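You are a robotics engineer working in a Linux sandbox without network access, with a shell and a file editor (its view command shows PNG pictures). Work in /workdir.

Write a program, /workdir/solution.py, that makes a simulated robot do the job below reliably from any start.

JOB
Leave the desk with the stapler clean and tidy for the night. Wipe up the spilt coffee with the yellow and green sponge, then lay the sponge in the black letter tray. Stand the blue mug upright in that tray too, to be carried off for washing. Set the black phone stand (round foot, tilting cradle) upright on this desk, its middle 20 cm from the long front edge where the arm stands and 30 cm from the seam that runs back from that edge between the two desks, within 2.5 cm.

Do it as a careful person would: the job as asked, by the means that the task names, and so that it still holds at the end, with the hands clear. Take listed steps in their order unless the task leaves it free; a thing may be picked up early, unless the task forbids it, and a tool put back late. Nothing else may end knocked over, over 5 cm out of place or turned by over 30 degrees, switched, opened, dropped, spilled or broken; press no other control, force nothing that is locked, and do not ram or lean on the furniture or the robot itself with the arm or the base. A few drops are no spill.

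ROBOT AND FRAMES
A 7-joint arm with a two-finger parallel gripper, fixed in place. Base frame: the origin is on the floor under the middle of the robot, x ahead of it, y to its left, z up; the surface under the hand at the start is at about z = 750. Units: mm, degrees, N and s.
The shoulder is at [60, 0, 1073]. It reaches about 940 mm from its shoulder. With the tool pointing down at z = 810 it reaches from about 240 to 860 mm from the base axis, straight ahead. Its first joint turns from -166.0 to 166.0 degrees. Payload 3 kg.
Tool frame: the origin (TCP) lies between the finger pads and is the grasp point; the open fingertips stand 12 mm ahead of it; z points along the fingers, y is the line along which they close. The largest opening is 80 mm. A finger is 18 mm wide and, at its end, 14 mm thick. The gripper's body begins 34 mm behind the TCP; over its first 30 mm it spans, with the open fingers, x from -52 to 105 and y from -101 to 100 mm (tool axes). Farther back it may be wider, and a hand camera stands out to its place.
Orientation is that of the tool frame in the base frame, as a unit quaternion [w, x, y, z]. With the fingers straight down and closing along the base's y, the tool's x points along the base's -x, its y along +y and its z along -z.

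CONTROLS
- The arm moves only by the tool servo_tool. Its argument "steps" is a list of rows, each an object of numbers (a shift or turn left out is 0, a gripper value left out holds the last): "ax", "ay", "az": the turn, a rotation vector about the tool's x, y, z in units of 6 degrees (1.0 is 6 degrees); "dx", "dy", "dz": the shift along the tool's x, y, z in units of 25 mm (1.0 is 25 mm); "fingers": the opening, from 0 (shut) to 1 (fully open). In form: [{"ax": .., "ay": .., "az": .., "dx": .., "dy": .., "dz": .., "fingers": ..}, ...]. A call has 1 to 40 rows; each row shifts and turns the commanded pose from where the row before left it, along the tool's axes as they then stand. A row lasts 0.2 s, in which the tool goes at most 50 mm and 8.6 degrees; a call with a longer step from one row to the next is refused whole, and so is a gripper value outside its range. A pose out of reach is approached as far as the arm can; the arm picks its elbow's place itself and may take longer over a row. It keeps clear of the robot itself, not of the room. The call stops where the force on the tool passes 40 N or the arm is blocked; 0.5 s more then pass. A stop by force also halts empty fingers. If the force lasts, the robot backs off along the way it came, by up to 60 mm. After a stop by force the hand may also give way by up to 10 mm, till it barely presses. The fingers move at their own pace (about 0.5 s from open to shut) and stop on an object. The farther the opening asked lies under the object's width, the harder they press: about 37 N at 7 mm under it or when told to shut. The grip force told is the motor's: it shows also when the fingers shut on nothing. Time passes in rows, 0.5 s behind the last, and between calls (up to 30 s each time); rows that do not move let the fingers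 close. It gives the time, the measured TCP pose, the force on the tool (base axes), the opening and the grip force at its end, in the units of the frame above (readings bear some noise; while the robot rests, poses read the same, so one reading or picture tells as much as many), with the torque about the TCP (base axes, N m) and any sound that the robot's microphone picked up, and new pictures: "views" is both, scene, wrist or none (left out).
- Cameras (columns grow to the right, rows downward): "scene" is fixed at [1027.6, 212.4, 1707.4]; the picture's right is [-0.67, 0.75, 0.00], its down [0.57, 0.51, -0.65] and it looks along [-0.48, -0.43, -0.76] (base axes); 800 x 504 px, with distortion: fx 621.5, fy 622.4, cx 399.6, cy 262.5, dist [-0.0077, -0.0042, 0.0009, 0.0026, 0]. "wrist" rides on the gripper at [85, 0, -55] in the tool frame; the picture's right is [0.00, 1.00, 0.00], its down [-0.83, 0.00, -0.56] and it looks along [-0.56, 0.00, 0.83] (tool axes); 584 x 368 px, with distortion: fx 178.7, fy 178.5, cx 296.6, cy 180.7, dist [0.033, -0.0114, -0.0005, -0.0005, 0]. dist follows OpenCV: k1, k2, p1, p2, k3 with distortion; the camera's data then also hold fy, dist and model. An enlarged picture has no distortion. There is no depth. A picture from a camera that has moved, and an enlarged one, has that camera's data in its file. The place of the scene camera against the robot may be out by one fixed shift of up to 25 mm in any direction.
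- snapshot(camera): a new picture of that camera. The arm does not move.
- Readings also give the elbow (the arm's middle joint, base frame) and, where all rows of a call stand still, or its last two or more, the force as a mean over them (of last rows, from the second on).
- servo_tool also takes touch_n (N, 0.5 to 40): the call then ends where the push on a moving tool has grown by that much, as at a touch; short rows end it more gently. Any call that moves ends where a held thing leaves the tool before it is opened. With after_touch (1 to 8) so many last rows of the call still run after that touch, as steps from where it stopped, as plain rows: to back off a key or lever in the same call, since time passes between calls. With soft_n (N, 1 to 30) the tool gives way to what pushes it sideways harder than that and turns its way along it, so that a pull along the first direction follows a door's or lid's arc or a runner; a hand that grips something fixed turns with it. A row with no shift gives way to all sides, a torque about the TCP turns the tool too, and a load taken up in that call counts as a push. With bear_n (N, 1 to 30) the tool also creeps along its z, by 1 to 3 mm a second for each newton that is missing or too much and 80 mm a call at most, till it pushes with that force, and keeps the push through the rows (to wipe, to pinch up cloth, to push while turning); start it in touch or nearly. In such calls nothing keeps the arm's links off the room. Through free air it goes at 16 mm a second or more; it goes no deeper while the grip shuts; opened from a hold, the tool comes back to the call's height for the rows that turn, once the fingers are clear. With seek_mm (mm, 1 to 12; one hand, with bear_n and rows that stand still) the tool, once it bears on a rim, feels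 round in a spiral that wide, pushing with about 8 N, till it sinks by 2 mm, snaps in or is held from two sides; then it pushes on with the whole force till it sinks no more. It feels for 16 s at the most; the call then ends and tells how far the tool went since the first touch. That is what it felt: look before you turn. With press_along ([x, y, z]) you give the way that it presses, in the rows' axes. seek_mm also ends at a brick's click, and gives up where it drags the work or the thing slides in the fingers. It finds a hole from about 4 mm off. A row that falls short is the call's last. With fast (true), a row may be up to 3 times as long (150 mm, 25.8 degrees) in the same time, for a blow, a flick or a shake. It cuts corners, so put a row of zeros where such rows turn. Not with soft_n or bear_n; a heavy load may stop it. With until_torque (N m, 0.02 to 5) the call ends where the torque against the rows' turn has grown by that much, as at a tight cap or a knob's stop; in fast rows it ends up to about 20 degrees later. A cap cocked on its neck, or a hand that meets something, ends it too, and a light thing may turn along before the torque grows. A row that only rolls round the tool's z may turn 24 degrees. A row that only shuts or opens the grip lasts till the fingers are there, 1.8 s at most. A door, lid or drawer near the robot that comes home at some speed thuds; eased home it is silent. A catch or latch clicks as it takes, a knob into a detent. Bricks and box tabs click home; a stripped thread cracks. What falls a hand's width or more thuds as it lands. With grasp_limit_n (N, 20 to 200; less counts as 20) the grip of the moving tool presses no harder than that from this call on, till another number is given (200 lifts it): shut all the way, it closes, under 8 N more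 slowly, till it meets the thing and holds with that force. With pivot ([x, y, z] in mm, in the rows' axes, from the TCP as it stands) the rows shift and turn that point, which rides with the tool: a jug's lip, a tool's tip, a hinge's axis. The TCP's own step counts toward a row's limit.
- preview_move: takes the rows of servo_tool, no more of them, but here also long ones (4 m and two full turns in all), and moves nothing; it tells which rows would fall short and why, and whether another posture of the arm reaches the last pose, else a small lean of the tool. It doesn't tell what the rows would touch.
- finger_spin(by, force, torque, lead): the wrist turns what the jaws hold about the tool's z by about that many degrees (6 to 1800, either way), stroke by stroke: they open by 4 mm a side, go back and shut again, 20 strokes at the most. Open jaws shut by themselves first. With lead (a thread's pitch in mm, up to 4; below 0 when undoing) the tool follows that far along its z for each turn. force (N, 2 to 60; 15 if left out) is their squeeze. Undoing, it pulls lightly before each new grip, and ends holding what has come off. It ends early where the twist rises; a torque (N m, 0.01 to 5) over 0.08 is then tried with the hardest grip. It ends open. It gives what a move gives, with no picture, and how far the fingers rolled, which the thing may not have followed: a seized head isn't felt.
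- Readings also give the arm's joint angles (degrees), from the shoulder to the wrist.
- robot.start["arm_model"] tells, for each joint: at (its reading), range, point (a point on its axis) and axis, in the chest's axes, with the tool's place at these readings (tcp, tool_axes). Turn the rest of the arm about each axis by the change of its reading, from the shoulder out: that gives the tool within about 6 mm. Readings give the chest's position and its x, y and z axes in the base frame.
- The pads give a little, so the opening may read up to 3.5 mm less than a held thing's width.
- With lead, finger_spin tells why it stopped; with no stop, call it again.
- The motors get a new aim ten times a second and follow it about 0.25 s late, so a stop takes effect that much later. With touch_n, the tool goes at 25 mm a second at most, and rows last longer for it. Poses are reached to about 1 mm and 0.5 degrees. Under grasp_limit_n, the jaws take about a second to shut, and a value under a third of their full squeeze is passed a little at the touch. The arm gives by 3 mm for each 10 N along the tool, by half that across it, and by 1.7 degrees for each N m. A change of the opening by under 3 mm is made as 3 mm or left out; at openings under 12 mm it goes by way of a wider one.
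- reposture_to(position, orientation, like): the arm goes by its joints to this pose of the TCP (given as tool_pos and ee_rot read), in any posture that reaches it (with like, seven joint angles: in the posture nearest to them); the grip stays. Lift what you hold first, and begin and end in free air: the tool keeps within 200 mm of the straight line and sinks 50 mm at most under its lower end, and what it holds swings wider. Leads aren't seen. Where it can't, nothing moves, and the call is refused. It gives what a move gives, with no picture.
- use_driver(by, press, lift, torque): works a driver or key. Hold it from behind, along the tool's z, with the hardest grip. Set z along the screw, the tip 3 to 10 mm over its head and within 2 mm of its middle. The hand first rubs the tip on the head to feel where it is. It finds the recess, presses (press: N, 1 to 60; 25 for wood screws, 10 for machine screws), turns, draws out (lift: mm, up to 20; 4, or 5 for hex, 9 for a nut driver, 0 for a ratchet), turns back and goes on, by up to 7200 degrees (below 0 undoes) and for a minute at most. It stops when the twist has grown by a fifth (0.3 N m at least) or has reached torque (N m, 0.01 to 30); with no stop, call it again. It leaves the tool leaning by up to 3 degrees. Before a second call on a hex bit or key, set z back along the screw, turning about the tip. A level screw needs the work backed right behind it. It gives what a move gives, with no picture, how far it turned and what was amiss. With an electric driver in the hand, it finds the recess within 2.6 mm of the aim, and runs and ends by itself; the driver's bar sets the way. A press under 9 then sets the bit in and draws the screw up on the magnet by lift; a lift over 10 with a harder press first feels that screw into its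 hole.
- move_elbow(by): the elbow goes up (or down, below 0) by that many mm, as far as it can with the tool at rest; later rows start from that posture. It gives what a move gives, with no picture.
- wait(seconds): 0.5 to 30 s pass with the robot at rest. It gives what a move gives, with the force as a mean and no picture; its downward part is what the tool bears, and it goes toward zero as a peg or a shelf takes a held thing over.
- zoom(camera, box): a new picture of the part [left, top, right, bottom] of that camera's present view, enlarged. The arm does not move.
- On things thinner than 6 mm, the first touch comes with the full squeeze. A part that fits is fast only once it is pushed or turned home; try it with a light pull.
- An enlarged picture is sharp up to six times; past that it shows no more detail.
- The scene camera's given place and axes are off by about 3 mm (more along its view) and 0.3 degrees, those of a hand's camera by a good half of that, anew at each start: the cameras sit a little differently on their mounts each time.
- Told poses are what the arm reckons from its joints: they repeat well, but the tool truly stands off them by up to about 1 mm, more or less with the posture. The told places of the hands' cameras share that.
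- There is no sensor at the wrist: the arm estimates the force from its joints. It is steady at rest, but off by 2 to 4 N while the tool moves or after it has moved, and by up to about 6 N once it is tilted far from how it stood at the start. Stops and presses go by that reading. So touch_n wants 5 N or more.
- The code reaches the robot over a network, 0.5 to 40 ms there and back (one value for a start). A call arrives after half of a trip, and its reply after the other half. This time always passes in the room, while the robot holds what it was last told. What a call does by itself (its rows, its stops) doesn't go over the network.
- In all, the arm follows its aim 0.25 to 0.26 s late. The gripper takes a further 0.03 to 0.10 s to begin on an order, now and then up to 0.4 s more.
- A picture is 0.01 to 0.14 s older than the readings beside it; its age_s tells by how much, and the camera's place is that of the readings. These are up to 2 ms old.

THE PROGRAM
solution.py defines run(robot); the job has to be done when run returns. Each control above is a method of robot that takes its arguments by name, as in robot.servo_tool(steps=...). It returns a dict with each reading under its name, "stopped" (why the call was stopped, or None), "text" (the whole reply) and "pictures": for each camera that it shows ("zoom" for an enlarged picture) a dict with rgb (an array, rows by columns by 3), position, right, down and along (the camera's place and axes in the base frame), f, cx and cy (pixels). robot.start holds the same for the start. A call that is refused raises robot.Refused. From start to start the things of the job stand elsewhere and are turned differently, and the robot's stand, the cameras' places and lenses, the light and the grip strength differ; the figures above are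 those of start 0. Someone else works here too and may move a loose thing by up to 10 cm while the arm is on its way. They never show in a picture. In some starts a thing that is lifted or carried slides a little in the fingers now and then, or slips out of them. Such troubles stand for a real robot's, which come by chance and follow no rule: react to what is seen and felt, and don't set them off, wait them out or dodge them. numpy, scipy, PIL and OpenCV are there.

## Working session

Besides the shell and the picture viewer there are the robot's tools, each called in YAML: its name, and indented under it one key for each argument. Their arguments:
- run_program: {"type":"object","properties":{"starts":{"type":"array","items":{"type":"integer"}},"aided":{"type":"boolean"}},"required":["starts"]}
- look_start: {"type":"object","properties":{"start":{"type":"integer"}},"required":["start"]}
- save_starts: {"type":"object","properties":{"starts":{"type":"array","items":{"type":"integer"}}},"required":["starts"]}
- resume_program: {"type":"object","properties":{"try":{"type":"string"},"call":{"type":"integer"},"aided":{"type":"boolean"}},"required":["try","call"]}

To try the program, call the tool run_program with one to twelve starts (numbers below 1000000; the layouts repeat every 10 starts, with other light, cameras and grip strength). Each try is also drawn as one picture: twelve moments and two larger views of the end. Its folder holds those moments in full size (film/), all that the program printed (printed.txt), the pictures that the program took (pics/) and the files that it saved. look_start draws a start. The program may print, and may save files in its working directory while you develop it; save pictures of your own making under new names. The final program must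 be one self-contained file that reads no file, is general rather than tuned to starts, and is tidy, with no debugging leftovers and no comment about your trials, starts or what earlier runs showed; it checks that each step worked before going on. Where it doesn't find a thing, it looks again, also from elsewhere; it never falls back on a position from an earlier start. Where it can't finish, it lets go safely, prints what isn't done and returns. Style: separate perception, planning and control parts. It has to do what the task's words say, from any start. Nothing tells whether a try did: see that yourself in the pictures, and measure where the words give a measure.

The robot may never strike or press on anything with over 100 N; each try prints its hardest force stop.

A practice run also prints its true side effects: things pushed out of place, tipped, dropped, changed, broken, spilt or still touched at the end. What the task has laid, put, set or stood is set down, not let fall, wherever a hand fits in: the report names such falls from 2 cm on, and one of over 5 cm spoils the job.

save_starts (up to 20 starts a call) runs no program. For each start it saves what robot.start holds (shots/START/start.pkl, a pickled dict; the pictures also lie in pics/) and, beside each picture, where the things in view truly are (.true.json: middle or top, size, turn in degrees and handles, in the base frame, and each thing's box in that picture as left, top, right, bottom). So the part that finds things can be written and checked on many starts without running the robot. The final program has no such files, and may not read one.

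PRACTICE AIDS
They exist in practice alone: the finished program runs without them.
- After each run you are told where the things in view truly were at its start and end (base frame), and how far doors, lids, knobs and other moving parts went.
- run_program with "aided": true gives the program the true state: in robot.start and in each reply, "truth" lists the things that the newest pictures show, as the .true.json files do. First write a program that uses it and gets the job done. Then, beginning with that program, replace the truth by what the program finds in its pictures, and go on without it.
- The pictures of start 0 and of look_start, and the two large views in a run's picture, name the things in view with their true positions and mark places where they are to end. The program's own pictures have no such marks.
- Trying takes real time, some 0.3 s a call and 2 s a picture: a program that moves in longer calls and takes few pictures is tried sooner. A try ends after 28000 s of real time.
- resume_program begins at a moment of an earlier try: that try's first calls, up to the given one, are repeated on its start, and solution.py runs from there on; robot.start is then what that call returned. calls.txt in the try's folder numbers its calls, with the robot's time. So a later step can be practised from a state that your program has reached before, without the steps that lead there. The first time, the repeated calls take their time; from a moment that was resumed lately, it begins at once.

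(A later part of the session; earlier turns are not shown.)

```bash
cd /workdir/dev && cat src/50_job.py
```

```text
# ======================================================================================
# The job
# ======================================================================================

TRIES = 8
CARRY_HEIGHT = 25.0
HEIGHT_IN_TRAY = 48.0
WIPE_PRESS = 2.0
WIPE_ROUNDS = 4
CLEAN_BROWNNESS = 0.05
UPRIGHT_LEAN = 8.0

# How a thing is looked at: the camera's height, the width shown, the camera's offsets (side,
# back), the match that settles it and the least match that counts.
Inspection = namedtuple("Inspection", "height width offsets sure fair")
INSPECTIONS = {
    SPONGE: Inspection(280.0, 300.0, [(0.0, 30.0)], 0.8, 0.72),
    MUG: Inspection(300.0, 300.0, [(-80.0, 110.0), (80.0, 110.0)], 0.75, 0.66),
    TRAY: Inspection(420.0, 600.0, [(0.0, 60.0)], 0.76, 0.68),
    STAND: Inspection(280.0, 280.0, [(-60.0, 70.0), (60.0, 70.0), (60.0, 190.0), (-60.0, 190.0)], 0.82, 0.74)}

Step = namedtuple("Step", "name do holds")


class Scout:
    """Moves the hand about, and keeps the model of the room true to what its camera sees."""

    def __init__(self, arm):
        self.arm = arm
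        self.room = None
        self.doubted = set()   # things that may have been moved
        self.upset = set()     # things that may no longer stand upright
        self.leeway = dict.fromkeys(KINDS, 1.0)

    def travel(self, end):
        route = plan_route(self.room, self.arm.tool, end, self.arm.opening, self.arm.load)
        if route is None:
            raise Setback("there is no free way")
        self.arm.sweep(route[1:])

    def move_to_view(self, target, height, **offsets):
        if self.arm.is_wound_up and not self.arm.load:
            with contextlib.suppress(Setback):
                self.move_high_up(azimuth(self.arm.tool))
            self.arm.unwind()
        viewpoint = plan_viewpoint(self.room, target, height, self.arm.body, **offsets)
        if viewpoint is None:
            raise Setback("there is no place to look from")
        self.travel(viewpoint)

    def move_high_up(self, facing):
        if self.room:
            self.travel(high_viewpoint(facing))
        else:
            self.arm.rise(1120.0, 35.0)
            self.arm.sweep(between(self.arm.tool, high_viewpoint(facing), 35.0)[1:])

    def view_from_high_up(self, facing):
        self.move_high_up(facing)
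        return self.arm.look()

    def overview(self):
        return [self.view_from_high_up(heading(self.room.desk.point(300.0, v) - SHOULDER)) for v in (300.0, 600.0, 950.0)]

    def find_landmark(self):
        """A point on the right desk, which is the one that bears the sponge and the mug."""
        facing = azimuth(self.arm.tool)
        for swing in (None, 0.0, -45.0, 45.0, -90.0, 90.0):
            view = self.arm.look_from_room() if swing is None else self.view_from_high_up(facing + swing)
            landmarks = [point for kind in (SPONGE, MUG)
                         for point in patches([view], kind.tint, DESK_Z + 30.0, 1500.0)[:1]
                         if np.linalg.norm(point - SHOULDER) < 1100.0]
            if landmarks:
                return np.mean(landmarks, 0)
        raise Setback("neither the sponge nor the mug is to be seen")

    def survey(self):
        """Finds the desk and all that stands on it."""
        self.room = None
        self.arm.set_fingers(FULL_OPENING)
        inside, views = self.find_landmark(), []
        for swing in (35.0, 5.0, -25.0, 65.0, -55.0):
            views.append(self.view_from_high_up(heading(inside - SHOULDER) + swing))
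            offset = camera_offset(views, self.arm.tool, self.arm.opening) if len(views) >= 3 else None
            if offset is not None:
                self.arm.camera_offset = self.arm.camera_offset + offset
                for view in views:
                    view.position = view.position + view.axes @ offset
                break
        desk = find_desk(views, inside)
        if desk is None:
            raise Setback("the desk's edge and seam are not to be seen")
        self.room = Room(desk)
        self.arm.least_white = 0.75 * np.median([view.white for view in views])
        for kind in KINDS:
            with contextlib.suppress(Setback):
                self.locate(kind, views)
        with contextlib.suppress(Setback):
            self.locate_spill(views)

    def locate_spill(self, views):
        spill = find_spill(views, self.room.desk)
        if spill is not None:
            close_views = []
            for side in (-60.0, 60.0):
                self.move_to_view(spill.mean(0), 280.0, side=side, back=30.0)
                close_views.append(self.arm.look())
            spill = find_spill(close_views, self.room.desk)
        if spill is None:
            raise Setback("the spill is not to be seen")
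        self.room.spill = spill

    def isolate(self, view, kind, spot):
        """The view less the other things that could hide this one, or pass for it."""
        if kind.tint == "black":
            return view.without(self.room.lookalikes, self.room.parts_of_others(kind), radius=22.0)
        others = self.room.others(kind)
        return view.without(others[view.nearer(others, spot)])

    def likely_spots(self, kind, views, near=None):
        """Where the views show something of the thing's colour and size on the desk."""
        def area(points):
            on_desk = self.room.desk.holds(points, -30.0 if kind.tint != "black" else 5.0)
            return on_desk & (near is None or np.linalg.norm((points - near)[..., :2], axis=-1) < 140.0)

        if kind.tint != "black":
            return [spot for spot in patches(views, kind.tint, DESK_Z + kind.height / 2, 600.0) if area(spot)][:3]
        views = [self.isolate(view, kind, near) for view in views]
        if kind is TRAY:
            return black_spots(views, area, 110.0, 200.0, DESK_Z + 20.0)
        return black_spots(views, area, 22.0, 110.0 if near is None else 20.0, DESK_Z + 8.0)

    def inspect(self, kind, spot):
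        """Looks closely round a spot. Gives the best sighting of the thing there, if any, and the views."""
        inspection, target, views = INSPECTIONS[kind], np.array([spot[0], spot[1], DESK_Z + 20.0]), []
        for side, back in inspection.offsets:
            self.move_to_view(target, inspection.height, side=side, back=back)
            views.append(self.arm.look_closer(target - 25.0 * self.room.desk.inward, inspection.width))
        spots = self.likely_spots(kind, views, target)
        if not spots:
            return None, views
        level = DESK_Z if kind is TRAY else self.room.level_under(spots[0])
        isolated = [self.isolate(view, kind, spots[0]) for view in views]
        if kind in self.upset:
            sighting = fit_fallen(kind, isolated, spots[:3], level, self.room.clutter)
        else:
            sighting = fit_resting(kind, isolated, spots, shift(0.0, 0.0, level))
        return sighting if sighting.seen > 0.35 and sighting.match > inspection.fair else None, views

    def locate(self, kind, views=None):
        """Finds a thing where it was last seen, or else wherever the desk shows its like."""
        room, found, doubted = self.room, [], kind in self.doubted
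        self.doubted.discard(kind)

        def spots():
            if kind in room.things:
                yield kind.middle(room.things[kind])
            yield from self.likely_spots(kind, views or self.overview())[:4]

        for spot in spots():
            sighting, close_views = self.inspect(kind, spot)
            if sighting and np.linalg.norm((kind.middle(sighting.pose) - spot)[:2]) > 60.0:
                sighting, close_views = self.inspect(kind, kind.middle(sighting.pose))
            if sighting:
                found.append((sighting, close_views))
                if sighting.match > INSPECTIONS[kind].sure:
                    break
        if not found:
            self.upset |= {kind} & set(room.things)
            raise Setback(f"the {kind.name} is not to be found")
        sighting, close_views = max(found, key=lambda entry: entry[0].match)
        before, room.things[kind] = room.things.get(kind), sighting.pose
        if doubted and distance(sighting.pose, before) < 6.0:
            self.leeway[kind] *= 2.5
        if kind is STAND:
            self.map_round_stand(close_views, first_time=before is None)
        return sighting.pose

    def map_round_stand(self, views, first_time):
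        """The stand is among other things and near the partition, so these are measured closely."""
        room, middle = self.room, STAND.middle(self.room.things[STAND])
        if first_time:
            spots = np.reshape(self.likely_spots(STAND, views, middle), (-1, 3))
            room.lookalikes = spots[np.linalg.norm((spots - middle)[:, :2], axis=1) > 58.0] + 8.0 * UP
        room.desk.depth = measure_depth(views, room.desk)
        bare_views = [view.without(parts=room.parts_of_others(None) + [room.desk.partition()]) for view in views]
        room.map_clutter(raised_points(bare_views, middle), middle)

    def past_load(self, view):
        load = self.arm.load
        return view.without(apply(self.arm.tool @ load.hold, load.kind.points), radius=7.0) if load else view

    def check_surroundings(self, view, kinds=KINDS):
        """Makes sure that the things near the hand still are where they were seen."""
        view = self.past_load(view)
        for kind, pose in self.room.things.items():
            away = distance(pose, self.arm.tool) - kind.radius
            if kind in kinds and away < 150.0:
                clear_view = unobstructed(view, kind, pose, self.room.solids(kind))
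                if has_moved(kind, clear_view, pose, self.leeway[kind] * max(1.0, away / 40.0)):
                    self.doubted.add(kind)
        if self.doubted:
            raise Setback(" and ".join(f"the {kind.name}" for kind in KINDS if kind in self.doubted) + " may have been moved")


class Job:
    """The steps of the job, the checks on them, and the handling that they share."""

    def __init__(self, robot):
        self.arm = Arm(robot)
        self.scout = Scout(self.arm)
        self.failed_grips = {kind: [] for kind in KINDS}

    @property
    def room(self):
        return self.scout.room

    # ---- Handling ----------------------------------------------------------------------

    def pick_up(self, kind):
        """Takes a thing in such a grip that it can be set down where it belongs, or at least on
        its way there. Gives those places, and whether they are the final ones."""
        arm, scout = self.arm, self.scout
        for other in KINDS:
            if other is not kind and (other in scout.doubted or (other is TRAY and kind is not STAND)):
                scout.locate(other)
        pose = scout.locate(kind)
        plan = plan_transfer(self.room, kind, self.failed_grips[kind])
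        if plan is None:
            raise Setback(f"there is no way to take the {kind.name}")
        grip, places, final = plan
        grasp = levelled(pose @ grip.tool)
        arm.set_fingers(grip.opening)
        entry = moved(grasp, grip.depth * pose[:3, 2])
        scout.travel(hover_over(kind, pose, entry))
        scout.check_surroundings(arm.look())
        self.close_on(kind, grip, entry, grasp)
        arm.follow(plan_lift(self.room, arm.load, arm.opening, arm.tool, CARRY_HEIGHT), 8.0)
        self.update_hold(arm.look())
        return places, final

    def close_on(self, kind, grip, entry, grasp):
        """Brings the open fingers round a thing and shuts them on it."""
        arm = self.arm
        self.scout.upset.add(kind)
        for pose in (entry, grasp) if distance(entry, grasp) > 3.0 else (grasp,):
            if arm.feel_down(pose, 7.0) and arm.misses(pose, 4.0, 3.0):
                self.failed_grips[kind].append(grip)
                raise Setback(f"the hand met something on its way to the {kind.name}")
        self.scout.check_surroundings(arm.look(), [kind])
        arm.set_fingers(grip.closed)
        if abs(arm.opening - grip.width) > 5.0 or not arm.is_gripping:
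            self.failed_grips[kind].append(grip)
            arm.set_fingers(grip.opening)
            raise Setback(f"the fingers did not get the {kind.name}")
        arm.load = Load(kind, grip.hold)
        del self.room.things[kind]

    def update_hold(self, view):
        """Measures how a rigid thing now sits between the fingers, unless clutter confuses the
        picture; tells whether it has slid."""
        arm, (kind, hold) = self.arm, self.arm.load
        pose = arm.tool @ hold
        if kind is SPONGE or (kind is STAND and self.room.is_cluttered(place(pose))):
            return False
        sighting = fit_held(kind, unobstructed(view, kind, pose, self.room.solids(kind)), arm.tool, hold)
        slid = np.linalg.norm(place(sighting.pose) - place(pose)) > 5.0 or angle_between(sighting.pose, pose) > 5.0
        if slid and sighting.match > 0.8 and sighting.seen > 0.5 and sighting.gain > 0.04:
            arm.load = Load(kind, inverse(arm.tool) @ sighting.pose)
            return True
        return False

    def set_down(self, places, watchful=True):
        """Carries the load to the best of the places, lowers it till it stands, and lets go."""
        arm, kind = self.arm, self.arm.load.kind
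        for _ in range(3):
            plan = plan_release(self.room, arm.load, self.opening_to_let_go(), places, arm.tool)
            if plan is None:
                raise Setback(f"there is no place for the {kind.name}")
            release = plan[1]
            in_tray = self.room.in_tray(place(release @ arm.load.hold))
            self.scout.travel(moved(release, (HEIGHT_IN_TRAY if in_tray else CARRY_HEIGHT) * UP))
            view = arm.look()
            if not self.update_hold(view):
                break
        if watchful:
            self.scout.check_surroundings(view)
        if not arm.feel_down(moved(release, -12.0 * UP)):
            raise Setback(f"the {kind.name} found nothing to stand on")
        if place(arm.tool)[2] - place(release)[2] > 20.0:
            self.scout.doubted |= {TRAY} & set(self.room.things)
            raise Setback(f"the {kind.name} met something on its way down")
        if lean_of(arm.tool @ arm.load.hold) < UPRIGHT_LEAN:
            self.scout.upset.discard(kind)
        self.let_go()

    def opening_to_let_go(self):
        return FULL_OPENING if self.arm.load.kind is SPONGE else min(self.arm.opening + 30.0, FULL_OPENING)

    def let_go(self):
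        arm, kind = self.arm, self.arm.load.kind
        pose = arm.tool @ arm.load.hold
        arm.set_fingers(self.opening_to_let_go())
        arm.load = None
        self.room.things[kind] = pose = kind.resting(pose, self.room.level_under(kind.middle(pose)))
        arm.rise(place(hover_over(kind, pose, arm.tool))[2])

    def free_hand(self):
        """After a setback: sets down what the hand still holds, and lifts the hand clear."""
        arm = self.arm
        if arm.load and arm.is_gripping:
            try:
                kind, pose = arm.load.kind, arm.tool @ arm.load.hold
                arm.rise(place(arm.tool)[2] + 10.0)
                self.set_down(spare_places(self.room, kind, [np.eye(4), pose]), watchful=False)
            except Setback:
                if arm.load and arm.is_gripping:
                    arm.feel_down(moved(arm.tool, (DESK_Z - place(arm.tool)[2]) * UP))
        if arm.load:
            self.let_go()
        arm.rise(DESK_Z + 140.0)

    # ---- The steps and their checks ----------------------------------------------------

    def wipe_up(self):
        arm = self.arm
        if not len(self.room.spill):
            self.scout.locate_spill(self.scout.overview())
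        self.pick_up(SPONGE)
        strokes = plan_wipe(self.room, arm.load, arm.opening, arm.tool)
        if strokes is None:
            raise Setback("there is no room to wipe")
        self.scout.travel(moved(strokes[0], CARRY_HEIGHT * UP))
        self.scout.check_surroundings(arm.look())
        for _ in range(WIPE_ROUNDS):
            if not arm.feel_down(moved(strokes[0], -10.0 * UP)):
                raise Setback("the sponge did not meet the desk")
            pressed = moved(strokes, (place(arm.tool)[2] - WIPE_PRESS - place(strokes[0])[2]) * UP)
            if lowest(pressed[0], np.vstack(fingers(arm.opening))) < DESK_Z + 2.5:
                raise Setback("the sponge has slid up between the fingers")
            arm.follow(pressed, 16.0)
            arm.rise(place(arm.tool)[2] + 12.0)
            strokes = strokes[::-1]

    def desk_is_clean(self):
        spill = self.room.spill
        self.scout.move_to_view(spill.mean(0), 185.0, back=20.0, aim=24.0)
        brownness, seen = coffee_left(self.scout.past_load(self.arm.look()), spill)
        return brownness < CLEAN_BROWNNESS and seen > 0.8

    def put_away(self, kind):
        for _ in range(3):
            places, final = (final_places(self.room, kind), True) if self.arm.load else self.pick_up(kind)
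            self.set_down(places)
            if final:
                return

    def is_in_tray(self, kind):
        if self.arm.load:
            return False
        self.scout.locate(TRAY)
        pose = self.scout.locate(kind)
        return self.room.in_tray(apply(pose, kind.corners)) and (kind is SPONGE or lean_of(pose) < UPRIGHT_LEAN)

    def stand_is_in_place(self):
        pose, goal = self.scout.locate(STAND), self.room.desk.point(GOAL_FROM_EDGE, GOAL_FROM_SEAM)
        return np.linalg.norm(place(pose) - goal) < GOAL_TOLERANCE / 2 and lean_of(pose) < UPRIGHT_LEAN

    def steps(self):
        steps = [Step("wipe up the coffee", self.wipe_up, self.desk_is_clean)]
        steps += [Step(f"put the {kind.name} in the tray", functools.partial(self.put_away, kind),
                       functools.partial(self.is_in_tray, kind)) for kind in (SPONGE, MUG)]
        return steps + [Step("set the phone stand at its place", functools.partial(self.put_away, STAND),
                             self.stand_is_in_place)]

    def attempt(self, step, done=False):
        """Does a step, unless it is done, till its check passes; tells whether that came about."""
        for _ in range(TRIES):
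            try:
                if not done:
                    step.do()
                if step.holds():
                    return True
                raise Setback("its check failed")
            except Setback as setback:
                print(f"Setback in trying to {step.name}: {setback}.")
                done = False
                with contextlib.suppress(Setback):
                    self.free_hand()
        return False

    def carry_out(self):
        """Does the job and then checks it all once more; gives the names of the steps left undone."""
        steps = self.steps()
        if not self.attempt(Step("survey the desk", self.scout.survey, lambda: True)):
            return [step.name for step in steps]
        done = [self.attempt(step) for step in steps]
        done = [worked and self.attempt(step, done=True) for step, worked in zip(steps, done)]
        with contextlib.suppress(Setback):
            self.free_hand()
            self.scout.move_high_up(azimuth(self.arm.tool))
        return [step.name for step, worked in zip(steps, done) if not worked]


def run(robot):
    undone = Job(robot).carry_out()
    print("Not done: " + "; ".join(undone) + "." if undone else "The desk is clean and tidy.")
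```

```bash
cd /workdir/dev && cat src/30_planning.py
```

```text
# ======================================================================================
# Planning
# ======================================================================================

LEAST_CLEARANCE = 2.0
TIGHT_CLEARANCE = 5.0
AMPLE_CLEARANCE = 20.0
TRAVEL_CLEARANCE = 22.0
HIGHEST_RISE = 300.0
LONGEST_STRETCH = 714.0
WORTH_EASING, WORTH_A_STOP = 0.7, 1.3

# tool: the hand's pose in the thing's frame. hold: the thing's pose in the tool frame, once
# gripped. closed: the opening to ask for. width: what the opening should then read. depth: how
# far the hand has to come in along the thing's own axis.
Grip = namedtuple("Grip", "tool hold opening closed width cost depth", defaults=[0.0])
Load = namedtuple("Load", "kind hold")


def azimuth(tool):
    return heading(place(tool) - SHOULDER)


def twist(tool):
    """The hand's yaw against the arm's direction, unwrapped as the last joint's range allows."""
    return wrap(heading(tool[..., :3, 1]) - 90.0 - azimuth(tool), -135.0)


def wrist_state(tool):
    """The arm's stretch and the wrist's bend and roll at these poses, with the forearm unturned."""
    x, y, z = np.moveaxis(apply(inverse(tool), SHOULDER[None])[..., 0, :], -1, 0)
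    along, across = -z - WRIST_TO_TCP, np.hypot(x, y) - WRIST_OFFSET
    stretch = np.hypot(along, across)
    corner = np.arccos(np.clip((stretch ** 2 + FOREARM ** 2 - UPPER_ARM ** 2) / (2 * stretch * FOREARM), -1.0, 1.0))
    bend = np.degrees(np.arctan2(across, along) - corner) - FOREARM_CRANK
    return stretch, bend, twist(tool) + wrap(np.degrees(np.arctan2(y, x)) - twist(tool))


def in_arm_plane(tool):
    """The poses, turned about the wrist into the upright plane of the arm."""
    wrist = tool @ shift(0.0, 0.0, -WRIST_TO_TCP)
    outward = (tool[..., :3, 2] * direction(azimuth(wrist))).sum(-1)
    tilt = np.degrees(np.arctan2(outward, -tool[..., 2, 2]))
    return tool_pose(place(wrist), azimuth(wrist), tilt) @ shift(0.0, 0.0, WRIST_TO_TCP)


def reach_margin(tool):
    """How far poses lie inside the arm's stretch and its wrist's ranges, roughly in mm."""
    stretch, bend, roll = wrist_state(tool)
    least_roll = -100.0 + 1.5 * np.maximum(35.0 - bend, 0.0)
    sideways = np.abs((tool[..., :3, 2] * direction(azimuth(tool) + 90.0)).sum(-1))
    return np.minimum.reduce([LONGEST_STRETCH - stretch, stretch - 240.0, 200.0 * (0.7 - sideways),
                              0.6 * (wrist_state(in_arm_plane(tool))[1] + 25.0),
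                              2.0 * (roll - least_roll), 2.0 * (195.0 - roll)])


def desk_margin(tool, opening):
    """How well the hand keeps off the desk, as a clearance. The fingertips may come closer."""
    return np.minimum(lowest(tool, HAND_CORNERS) - DESK_Z, 3.0 * (lowest(tool, np.vstack(fingers(opening))) - DESK_Z))


class Chain:
    """The arm's joints, from the robot's own model of them. The servo moves them as little as it
    can, so over many moves it winds up the upper arm and the forearm unless they are eased."""

    def __init__(self, model):
        self.zero, self.points, self.limits = (np.array(model[name], float) for name in ("at", "point", "range"))
        self.axes = model["axis"] / np.linalg.norm(model["axis"], axis=1, keepdims=True)
        self.tool = shift(*(SHOULDER[2] * UP + model["tcp"]))
        self.tool[:3, :3] = np.transpose(model["tool_axes"])
        self.points += SHOULDER[2] * UP

    def forward(self, joints):
        """The tool's pose and its Jacobian, with lengths in forearms."""
        spins = shift(*self.points.T)
        spins[:, :3, :3] = Rotation.from_rotvec(self.axes * (joints - self.zero)[:, None], degrees=True).as_matrix()
        frames = np.array(list(itertools.accumulate(spins @ shift(*-self.points.T), np.matmul)))
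        tool, points = frames[-1] @ self.tool, apply(frames, self.points[:, None])[:, 0]
        axes = np.einsum("nij,nj->ni", frames[:, :3, :3], self.axes)
        return tool, np.hstack([np.cross(axes, place(tool) - points) / FOREARM, axes]).T

    def reaching(self, joints, aim):
        """The joints as the servo leaves them at a nearby pose."""
        for _ in range(3):
            tool, jacobian = self.forward(joints)
            spin = Rotation.from_matrix(aim[:3, :3] @ tool[:3, :3].T).as_rotvec()
            error = np.r_[(place(aim) - place(tool)) / FOREARM, spin]
            joints = joints + np.degrees(jacobian.T @ np.linalg.solve(jacobian @ jacobian.T + 4e-4 * np.eye(6), error))
        return joints

    def strain(self, joints):
        """Grows as the upper arm and the forearm turn, and as any joint nears the end of its range."""
        slack = np.minimum(joints - self.limits[:, 0], self.limits[:, 1] - joints)
        return ((joints[[2, 4]] / (32.0, 55.0)) ** 2).sum() + (np.maximum(2.5 - slack / 10.0, 0.0) ** 2).sum()

    def easing(self, joints, least_gain):
        """Postures, close to each other, that keep the tool in place and lead to the least strain.
        There are none if too little is to be gained."""
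        aim, postures = self.forward(joints)[0], [joints]
        while self.strain(joints) > least_gain and len(postures) < 60:
            free = 4.0 * np.linalg.svd(self.forward(postures[-1])[1])[2][-1]
            posture = self.reaching(min(postures[-1] + free, postures[-1] - free, key=self.strain), aim)
            if self.strain(posture) > self.strain(postures[-1]) - 0.02:
                break
            postures.append(posture)
        return postures[:0:-5][::-1] if self.strain(joints) - self.strain(postures[-1]) > least_gain else []

    def easy_length(self, joints, route):
        """How many poses of a route the servo can go through before the arm should be eased."""
        for count, pose in enumerate(route, 1):
            joints = self.reaching(joints, pose)
            if self.easing(joints, WORTH_A_STOP):
                return count
        return len(route)


@functools.lru_cache(maxsize=None)
def finger_points(opening):
    return surface_points(fingers(opening), 6.0)


def body_points(opening, load=None):
    """Points over the hand and what it holds, in the tool frame."""
    held = [apply(load.hold, load.kind.points)] if load else []
    return np.vstack([HAND_POINTS, finger_points(round(opening))] + held)


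class Room:
    """The desk and what is on it: the poses of the job's things, points on the spill and on
    all other things, and the middles of those that look like the phone stand."""

    def __init__(self, desk):
        self.desk = desk
        self.things = {}
        self.spill = self.clutter = self.lookalikes = np.empty((0, 3))

    def map_clutter(self, points, centre):
        """Renews the clutter round centre from the raised points that belong to no thing of the
        job and are no mere specks, filled in down to the desk."""
        points = points[self.desk.holds(points, 10.0) & (cKDTree(self.others(None)).query(points)[0] > 11.0)]
        points = points[cKDTree(points).query_ball_point(points, 10.0, return_length=True) >= 20]
        kept = self.clutter[np.linalg.norm((self.clutter - centre)[:, :2], axis=1) > 100.0]
        points = np.vstack([kept] + [points - depth * UP for depth in np.arange(0.0, 100.0, 6.0)])
        points = points[points[:, 2] > DESK_Z]
        self.clutter = points[np.unique(np.round(points / 3.0), axis=0, return_index=True)[1]]

    def is_cluttered(self, point):
        return bool((np.linalg.norm((self.clutter - point)[:, :2], axis=1) < 80.0).any())

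    def in_tray(self, points):
        return TRAY in self.things and bool((tray_gap(self.things[TRAY], np.atleast_2d(points)) > -3.0).all())

    def level_under(self, point):
        return DESK_Z + TRAY_FLOOR * self.in_tray(point)

    def others(self, kind):
        """Points on all things of the job but this one."""
        return np.vstack([np.empty((0, 3))]
                         + [apply(pose, other.points) for other, pose in self.things.items() if other is not kind])

    def parts_of_others(self, kind):
        return [apply(pose, part) for other, pose in self.things.items() if other is not kind for part in other.parts]

    def solids(self, without):
        return np.vstack([self.clutter, self.others(without)])

    def gauge(self, body, without=None):
        """A function that gives the clearance of a body (tool frame) at a stack of tool poses."""
        solid = self.solids(without)
        tree, top = cKDTree(solid), solid[:, 2].max(initial=DESK_Z)

        def clearance(tools):
            points = apply(tools, body)
            u, z = self.desk.uv(points)[0], points[..., 2]
            partition = np.maximum(self.desk.depth - PARTITION_BEFORE_SEAM - u, z - DESK_Z - PARTITION_HEIGHT)
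            chairs = np.maximum(u + CHAIRS_FROM_EDGE, z - CHAIRS_TOP)
            gaps = np.minimum(np.minimum(partition, chairs), 2.0 * AMPLE_CLEARANCE)
            low = z < top + 1.5 * AMPLE_CLEARANCE
            gaps[low] = np.minimum(gaps[low], tree.query(points[low], distance_upper_bound=1.5 * AMPLE_CLEARANCE)[0])
            return gaps.min(-1)

        return clearance


def comfort(clearance, reach):
    """Worth of a pose by its margins; minus infinity where one of them is too small."""
    worth = (2.0 * np.minimum(clearance, AMPLE_CLEARANCE) + 0.5 * np.minimum(reach, 30.0)
             - 10.0 * np.maximum(TIGHT_CLEARANCE - clearance, 0.0))
    return np.where((clearance >= LEAST_CLEARANCE) & (reach >= 0.0), worth, -np.inf)


def best_first(options):
    """The possible ones among (worth, option) pairs, sorted."""
    return sorted((pair for pair in options if pair[0] > -np.inf), key=lambda pair: -pair[0])


# ---- Paths -----------------------------------------------------------------------------

def between(start, end, step=15.0):
    """Tool poses along a straight line, bent outward where it would come close to the robot."""
    swing = wrap(azimuth(end) - azimuth(start))
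    yaw_change = swing + twist(end) - twist(start)
    tilt_change = tilt_of(end) - tilt_of(start)
    length = max(np.linalg.norm(place(end) - place(start)), 3.5 * np.hypot(yaw_change, tilt_change))
    share = np.linspace(0.0, 1.0, int(length / step) + 2)
    points = place(start) + share[:, None] * (place(end) - place(start))
    radius = np.linalg.norm((points - SHOULDER)[:, :2], axis=1)
    least = min(radius[0], radius[-1], 380.0)
    points[:, :2] = SHOULDER[:2] + (points - SHOULDER)[:, :2] * np.maximum(least / radius, 1.0)[:, None]
    return tool_pose(points, azimuth(start) + twist(start) + share * yaw_change, tilt_of(start) + share * tilt_change)


def way_worth(start, end):
    """What speaks against the way between two poses, by its reach; minus infinity if the arm cannot go it."""
    reach = np.minimum(reach_margin(between(moved(start, 50.0 * UP), moved(end, 50.0 * UP), 40.0)), 30.0)
    return 0.5 * (reach.min() - reach[[0, -1]].min()) if reach.min() > -5.0 else -np.inf


def through(poses, step=15.0):
    return np.concatenate([poses[0][None]] + [between(a, b, step)[1:] for a, b in zip(poses, poses[1:])])


def cheapest_path(points, weights):
    """Cells of the cheapest way over a grid, from the middle of its first row to that of its last."""
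    cells = np.indices(weights.shape).reshape(2, -1).T
    points, costs = points.reshape(-1, 3), weights.ravel()
    a, b = cKDTree(cells).query_pairs(1.5, output_type="ndarray").T
    lengths = (np.linalg.norm(points[a] - points[b], axis=1) + 1.0) * (costs[a] + costs[b])
    first = weights.shape[1] // 2
    _, before = dijkstra(csr_matrix((lengths, (a, b)), (len(cells),) * 2), False, first, True)
    path = [len(cells) - 1 - first]
    while path[-1] != first:
        path.append(before[path[-1]])
    return tuple(cells[path[::-1]].T)


def thinned(poses, brisk):
    """The poses less every second one where the way runs straight and is to be gone briskly."""
    bends = np.linalg.norm(np.diff(place(poses)[:, :2], 2, axis=0), axis=1)
    return np.delete(poses, 1 + 2 * np.flatnonzero((brisk[1:-1] & (bends < 4.0))[::2]), 0)


def plan_route(room, start, end, opening, load):
    """Poses from start to end that clear everything on the way, or None. The empty hand rises
    over what is in its way. A load is taken round it where that is not too far, and else is
    kept high no longer than need be."""
    body, ends = body_points(opening, load), np.array([start, end])
    clearance = room.gauge(body)
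    at_ends = np.clip(clearance(ends) - 2.0, 0.0, 9.0)

    def backed_off(tool):
        points = apply(tool, body)
        depth = room.desk.uv(points[points[:, 2] < DESK_Z + PARTITION_HEIGHT + 10.0])[0].max(initial=0.0)
        return moved(tool, -max(depth + 45.0 - room.desk.depth, 0.0) * room.desk.inward)

    line, asides = through([start, backed_off(start), backed_off(end), end]), np.zeros((1, 1))
    if load:
        line = moved(line, (lowest(ends, body).min() - lowest(line, body))[:, None] * UP)
        asides = np.arange(-150.0, 151.0, 15.0)[:, None]
    grid = shift(*(asides * direction(heading(place(end) - place(start)) + 90.0)).T) @ line[:, None]
    from_ends = np.linalg.norm(place(grid)[:, :, None] - place(ends), axis=-1)
    needed = np.minimum((at_ends + (0.15 if load else 0.4) * from_ends).min(-1), TRAVEL_CLEARANCE)
    rises, gaps = np.zeros(needed.shape), clearance(grid)
    while (blocked := (gaps < needed) & (rises <= HIGHEST_RISE)).any():
        rises[blocked] += 10.0
        gaps[blocked] = clearance(moved(grid[blocked], rises[blocked, None] * UP))
    unsafe = (reach_margin(moved(grid, rises[..., None] * UP)) < -3.0) | ~room.desk.holds(place(grid), 50.0)
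    tightness = np.maximum(1.5 * AMPLE_CLEARANCE - gaps, 0.0)
    path = cheapest_path(place(grid), 1.0 + rises / 8.0 + tightness / 4.0 + np.abs(asides.T) / 1000.0 + 30.0 * unsafe)
    poses, rise = grid[path], rises[path]
    if rise.max() > HIGHEST_RISE:
        return None
    rise[[0, -1]] = np.maximum(rise[[0, -1]], place(ends)[:, 2] - place(poses[[0, -1]])[:, 2])
    steps_apart = np.abs(np.arange(len(rise))[:, None] - np.arange(len(rise)))
    rise = (rise - 20.0 * np.maximum(steps_apart - 1, 0)).max(1)
    poses = thinned(moved(poses, rise[:, None] * UP), rise > (20.0 if load else -1.0))
    return np.concatenate([start[None], poses, end[None]])


def high_viewpoint(facing):
    """A tool pose from which the hand's camera overlooks the room in this direction."""
    facing = np.clip(facing, -150.0, 150.0)
    return tool_pose(SHOULDER + 400.0 * direction(facing) + 110.0 * UP, facing, -13.0)


def plan_viewpoint(room, target, height, body, side=0.0, back=0.0, aim=10.0, about=0.0):
    """A tool pose from which the hand's camera looks at the target from this height, as nearly
    from above as can be but for the offsets side and back; aim turns the camera past it, and
    about turns the hand round."""
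    facing = heading(target - SHOULDER)
    further, swing, lift = combinations(np.arange(-150.0, 420.0, 15.0), (0.0, -25.0, 25.0), (0.0, 12.0))
    camera = target + height * UP - (back + further)[:, None] * direction(facing) + side * direction(facing + 90.0)
    ahead = ((target - camera) * direction(facing + about + swing)).sum(1)
    tilt = np.clip(np.degrees(np.arctan2(ahead, height)) - CAMERA_SLANT + aim, -20.0, 15.0) + lift
    tools = tool_pose(camera, facing + about + swing, tilt) @ shift(*-CAMERA_AT)
    clearance = room.gauge(body)
    return next((tool for tool in tools[np.argsort(np.abs(further) + np.abs(swing) + 3.0 * lift)]
                 if reach_margin(tool) > 8.0 and clearance(tool) > TRAVEL_CLEARANCE), None)


# ---- Grasps ----------------------------------------------------------------------------

def sponge_grips():
    """Across its width, squeezed only as far as it needs, or else across its thickness."""
    for yaw, tilt in itertools.product((0.0, 180.0), (0.0, -8.0, 8.0, -16.0, 16.0, -24.0, 24.0)):
        tool = tool_pose((0.0, 0.0, 22.0 + 0.1 * abs(tilt)), yaw, tilt)
        for own_turn, width in (((0.0, 0.0), 28.0), ((90.0, 90.0), 16.0), ((90.0, -90.0), 16.0)):
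            turned = inverse(SPONGE.tipped(*own_turn)) @ tool
            yield Grip(turned, inverse(turned), FULL_OPENING, width - 3.0, width, 0.4 * abs(tilt))


def mug_grips():
    """By the wall, one finger inside and away from the handle. If it lies, also across its body."""
    tilts = np.array([10.0, 18.0, 25.0, 32.0, 40.0, 47.0])
    for angle, side, tilt in itertools.product(np.arange(60.0, 301.0, 15.0), (-90.0, 90.0), np.r_[0.0, tilts, -tilts]):
        height = MUG_HEIGHT - 22.0 + 0.25 * abs(tilt) + 0.4 * max(abs(tilt) - 32.0, 0.0)
        tool = tool_pose((MUG_RADIUS - 2.0) * direction(angle) + height * UP, angle + side, tilt)
        cost = 0.3 * abs(tilt) + 0.7 * max(abs(tilt) - 32.0, 0.0) + 3.0 * abs(np.sin(np.radians(angle)))
        yield Grip(tool, inverse(tool), 36.0, 0.0, 6.0, cost, depth=40.0)
    for (under, _), yaw in itertools.product(MUG.topples, (0.0, 180.0)):
        tool = inverse(MUG.tipped(under, 90.0)) @ tool_pose((0.0, 0.0, MUG_RADIUS + 9.0), yaw, 0.0)
        yield Grip(tool, inverse(tool), FULL_OPENING, 0.0, 2 * MUG_RADIUS - 1.0, 30.0)


def stand_grips():
    """By the cradle's plate. Fingers that close askew of its faces turn it square to them;
    fingers that close nearly along it take it by its edges. If it lies, from the side that is up."""
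    for yaw, tilt, z, short in itertools.product(np.arange(0.0, 360.0, 4.0), (0, 12, 18, 22, 26, 30, 35, 40, 45, 50),
                                                 (53.0, 57.0, 61.0), (0.0, 6.0)):
        skew = abs(wrap(2.0 * yaw) / 2.0)
        cost = 0.1 * tilt + 0.8 * (z - 53.0) + 0.4 * short
        tool = tool_pose(np.array([0.0, STAND_PLATE_Y, z]) - short * direction(yaw), yaw, tilt)
        if skew <= 56.0:
            square = 180.0 * round(yaw / 180.0)
            held = tool_pose(np.array([0.0, STAND_PLATE_Y, z]) - short * direction(square), square, tilt)
            yield Grip(tool, inverse(held), 36.0 + 12.0 * (skew // 16.0), 0.0, 9.0, cost + 0.18 * skew)
        elif skew >= 68.0:
            tool = moved(tool, (0.0, 3.0, 0.0))
            yield Grip(tool, inverse(tool), 74.0, 0.0, 51.0, cost + 5.0 + 0.4 * (90.0 - skew) + 0.6 * short)
    for yaw, tilt in itertools.product((0.0, 180.0), np.r_[-140:-49:6, 50:141:6]):
        tool = tool_pose((0.0, STAND_PLATE_Y, 53.0), yaw, tilt)
        yield Grip(tool, inverse(tool), 36.0, 0.0, 9.0, 20.0)
        for y in (-1.0, 2.0, 11.0, 14.0):
            tool = tool_pose((0.0, y, 46.0), yaw + 90.0, tilt)
            yield Grip(tool, inverse(tool), 74.0, 0.0, 50.0, 20.0 + abs(y - 11.0))


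@functools.lru_cache(maxsize=None)
def grips_of(kind):
    return list({SPONGE: sponge_grips, MUG: mug_grips, STAND: stand_grips}[kind]())


def hover_over(kind, pose, tool):
    """The tool raised till its fingertips are well above the thing."""
    top = apply(pose, kind.corners)[:, 2].max()
    return moved(tool, (top + 45.0 - place(tool)[..., 2:]) * UP)


def rank_grips(room, kind, failed):
    """(worth, grip) for the grips that the hand has room and reach for, best first. Grips like
    those that have failed count for less."""
    pose, grips = room.things[kind], grips_of(kind)
    exact = pose @ np.array([grip.tool for grip in grips])
    tools, askew = levelled(exact), np.degrees(np.arcsin(np.abs(exact[:, 2, 1]).clip(0.0, 1.0)))
    entries = moved(tools, np.outer([grip.depth for grip in grips], pose[:3, 2]))
    reach = np.minimum(reach_margin(tools), reach_margin(hover_over(kind, pose, entries)))
    usable = (reach >= 0.0) & (askew < 20.0) & (np.abs(tilt_of(tools)) < 60.0)
    gauges = {opening: room.gauge(body_points(opening), kind) for opening in {grip.opening for grip in grips}}
    ranked = []
    for index in np.flatnonzero(usable):
        grip = grips[index]
        way_in = np.array([entries[index], tools[index]]) if grip.depth else tools[index]
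        worth = comfort(np.minimum(gauges[grip.opening](way_in), desk_margin(way_in, grip.opening)).min(), reach[index])
        repeats = sum(angle_between(grip.tool, other.tool) < 10.0 for other in failed)
        ranked.append((worth - grip.cost - 0.5 * askew[index] - 12.0 * repeats, grip))
    own = cKDTree(kind.points)
    for worth, grip in best_first(ranked):
        if own.query(apply(grip.tool, HAND_POINTS))[0].min() > 2.0 * LEAST_CLEARANCE:
            yield worth, grip


def plan_lift(room, load, opening, tool, height):
    """Tool poses that lift the load, edging it away from whatever stands close beside it."""
    asides = np.vstack([np.zeros(3), 9.0 * direction(np.arange(0.0, 360.0, 20.0))])
    offsets = asides[:, None] + np.array([2.0, 14.0, height])[:, None] * UP
    lifts = shift(*np.moveaxis(offsets, -1, 0)) @ tool
    hand_gap, load_gap = (room.gauge(body, load.kind)(lifts).min(-1)
                          for body in (body_points(opening), apply(load.hold, load.kind.points)))
    worth = np.minimum(hand_gap, 15.0) + np.minimum(load_gap, 12.0) - 0.2 * np.linalg.norm(asides, axis=1)
    return lifts[np.argmax(np.where(reach_margin(lifts).min(-1) > -3.0, worth, -np.inf))][[0, -1]]


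# ---- Places ----------------------------------------------------------------------------

# Poses for a thing to be set down in, and what speaks against each.
Places = namedtuple("Places", "poses cost")


def tray_gap(tray, points):
    """Distance of points inside the tray from its nearest wall."""
    local = np.abs(apply(inverse(tray), points))
    return np.minimum(TRAY_HALF_X - local[..., 0], TRAY_HALF_Y - local[..., 1]) - TRAY_WALL


def tray_places(room, kind):
    """On the tray's floor. The sponge leaves the mug a place within reach."""
    tray = room.things[TRAY]
    x, y, yaw = combinations(np.arange(-72.0, 73.0, 12.0), np.arange(-120.0, 121.0, 15.0), np.arange(0.0, 360.0, 15.0))
    poses = tray @ standing(x, y, TRAY_FLOOR, yaw)
    outline = apply(poses, kind.corners[ConvexHull(kind.corners[:, :2]).vertices])
    gap = tray_gap(tray, outline).min(-1)
    cost = 0.5 * np.maximum(25.0 - gap, 0.0)
    if kind is SPONGE:
        free = place(poses[(yaw == 0.0) & (tray_gap(tray, place(poses)) > MUG_RADIUS + 18.0)])
        beyond = np.abs(apply(inverse(poses), free)[..., :2]) - (SPONGE_LENGTH / 2, SPONGE_WIDTH / 2)
        left_over = np.linalg.norm(np.maximum(beyond, 0.0), axis=-1) > MUG_RADIUS + 25.0
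        nearest = np.where(left_over, np.linalg.norm((free - SHOULDER)[:, :2], axis=1), 2000.0).min(1)
        cost += 0.4 * np.maximum(nearest - 800.0, 0.0)
    usable = (gap > 12.0) & room.desk.holds(place(poses), 50.0)
    return Places(poses[usable], cost[usable])


def final_places(room, kind):
    """Where a thing belongs. The phone stand may face any way."""
    if kind is not STAND:
        return tray_places(room, kind)
    yaws = np.arange(0.0, 360.0, 10.0)
    return Places(standing(*room.desk.point(GOAL_FROM_EDGE, GOAL_FROM_SEAM), yaws), np.zeros(len(yaws)))


def spare_places(room, kind, rests):
    """On the open, dry desk, in any of these attitudes. The more upright, the better; what lies
    should point at the robot or away from it, which is how the hand can best raise it."""
    spots = room.desk.point(*combinations(np.arange(80.0, 421.0, 40.0), np.arange(80.0, DESK_LENGTH - 79.0, 40.0)))
    goal = room.desk.point(GOAL_FROM_EDGE, GOAL_FROM_SEAM)
    for taken, margin in ((room.solids(kind), 125.0), (room.spill, 60.0), (goal[None], 120.0 * (kind is not STAND))):
        spots = spots[cKDTree(taken).query(spots)[0] >= margin]
    frames = standing(*spots.T[..., None], np.arange(0.0, 360.0, 20.0)).reshape(-1, 1, 4, 4)
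    poses = (frames @ kind.centred(np.array(rests))).reshape(-1, 4, 4)
    across = np.abs((poses[:, :3, 2] * direction(azimuth(poses) + 90.0)).sum(1))
    off_middle = np.abs(np.linalg.norm((place(poses) - SHOULDER)[:, :2], axis=1) - 520.0)
    return Places(poses, 0.6 * np.minimum(lean_of(poses), 30.0) + 40.0 * across + 0.06 * off_middle)


def stopovers(room, kind, pose):
    """Choices of places for a thing that cannot go where it belongs in one move: upright, or
    leaning so little that it settles upright; else just as it is now."""
    leans = [kind.tipped(side, angle) for side in range(0, 360, 90) for angle in (12.0, 24.0) if kind is STAND]
    yield spare_places(room, kind, [np.eye(4)] + leans)
    if lean_of(pose) > 30.0:
        yield spare_places(room, kind, [pose])


def plan_release(room, load, opening, places, start, count=40):
    """The worth and the tool pose of the best of the places for setting the load down, or None."""
    exact = places.poses @ inverse(load.hold)
    tools = levelled(exact)
    reach = np.minimum(reach_margin(tools), reach_margin(moved(tools, 90.0 * UP)))
    margin = np.where(np.abs(exact[:, 2, 1]) < 0.3, desk_margin(tools, opening), 0.0)
    cost = (places.cost + 100.0 * np.abs(exact[:, 2, 1])
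            + 0.03 * np.abs(twist(tools) - twist(start)) + 0.02 * distance(tools, start))
    hope = comfort(margin, reach) - cost
    order = np.argsort(-hope)[:min(np.isfinite(hope).sum(), 12 * count)]
    clearance = room.gauge(body_points(opening, load), load.kind)
    ranked = []
    for batch in (order[i:i + count] for i in range(0, len(order), count)):
        gaps = clearance(tools[batch])
        ranked += zip(comfort(np.minimum(gaps, margin[batch]), reach[batch]) - cost[batch], tools[batch])
        if gaps.max() > 12.0:
            break
    plans = []
    for worth, tool in best_first(ranked)[:count]:
        if plans and plans[0][0] > worth - 1.0:
            break
        plans = best_first(plans + [(worth + way_worth(start, tool), tool)])
    return plans[0] if plans else None


def plan_transfer(room, kind, failed):
    """The best grip for taking a thing where it belongs, or else to a stopover; with those places
    and whether they are the final ones. None if there is no such grip."""
    pose = room.things[kind]
    grips = list(itertools.islice(rank_grips(room, kind, failed), 150))
    for stage, places in enumerate(itertools.chain([final_places(room, kind)], stopovers(room, kind, pose))):
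        plans = []
        for worth, grip in grips:
            if len(plans) >= 16 or (len(plans) >= 5 and max(total for total, _ in plans) > worth + 45.0):
                break
            start = levelled(pose @ grip.tool)
            release = plan_release(room, Load(kind, grip.hold), grip.opening, places, start)
            if release:
                plans.append((worth + release[0] - 0.02 * abs(twist(start) - 45.0), grip))
        if plans:
            return best_first(plans)[0][1], places, stage == 0
    return None


# ---- Wiping ----------------------------------------------------------------------------

def plan_wipe(room, load, opening, start):
    """Tool poses at the turns of one round of strokes over the spill, or None."""
    clearance = room.gauge(body_points(opening, load), SPONGE)
    plans = []
    for yaw, overrun in zip(*combinations(np.arange(0.0, 360.0, 15.0), (25.0, 10.0, -10.0))):
        frame = standing(*room.spill.mean(0), yaw)
        local = apply(inverse(frame), room.spill)
        low, high = local.min(0), local.max(0)
        inset = min(16.0, (high[1] - low[1]) / 2)
        lanes = np.linspace(low[1] + inset, high[1] - inset, int((high[1] - low[1] - 2 * inset) / 22.0) + 2)
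        ends = (low[0] - overrun, high[0] + overrun, low[0] - overrun)
        x, y = np.array([(end, lane) for lane in lanes for end in ends]).T
        tools = frame @ shift(x, y, 0.0) @ inverse(load.hold)
        reach = reach_margin(tools).min()
        if reach >= 0.0 and room.desk.holds(place(tools), 20.0).all():
            worth = comfort(clearance(through(tools, 30.0)).min(), reach) + way_worth(start, tools[0])
            plans.append((worth + 0.3 * overrun - 0.02 * abs(twist(tools[0]) - 45.0) - len(lanes), tools))
    return next((tools for _, tools in best_first(plans)), None)
```

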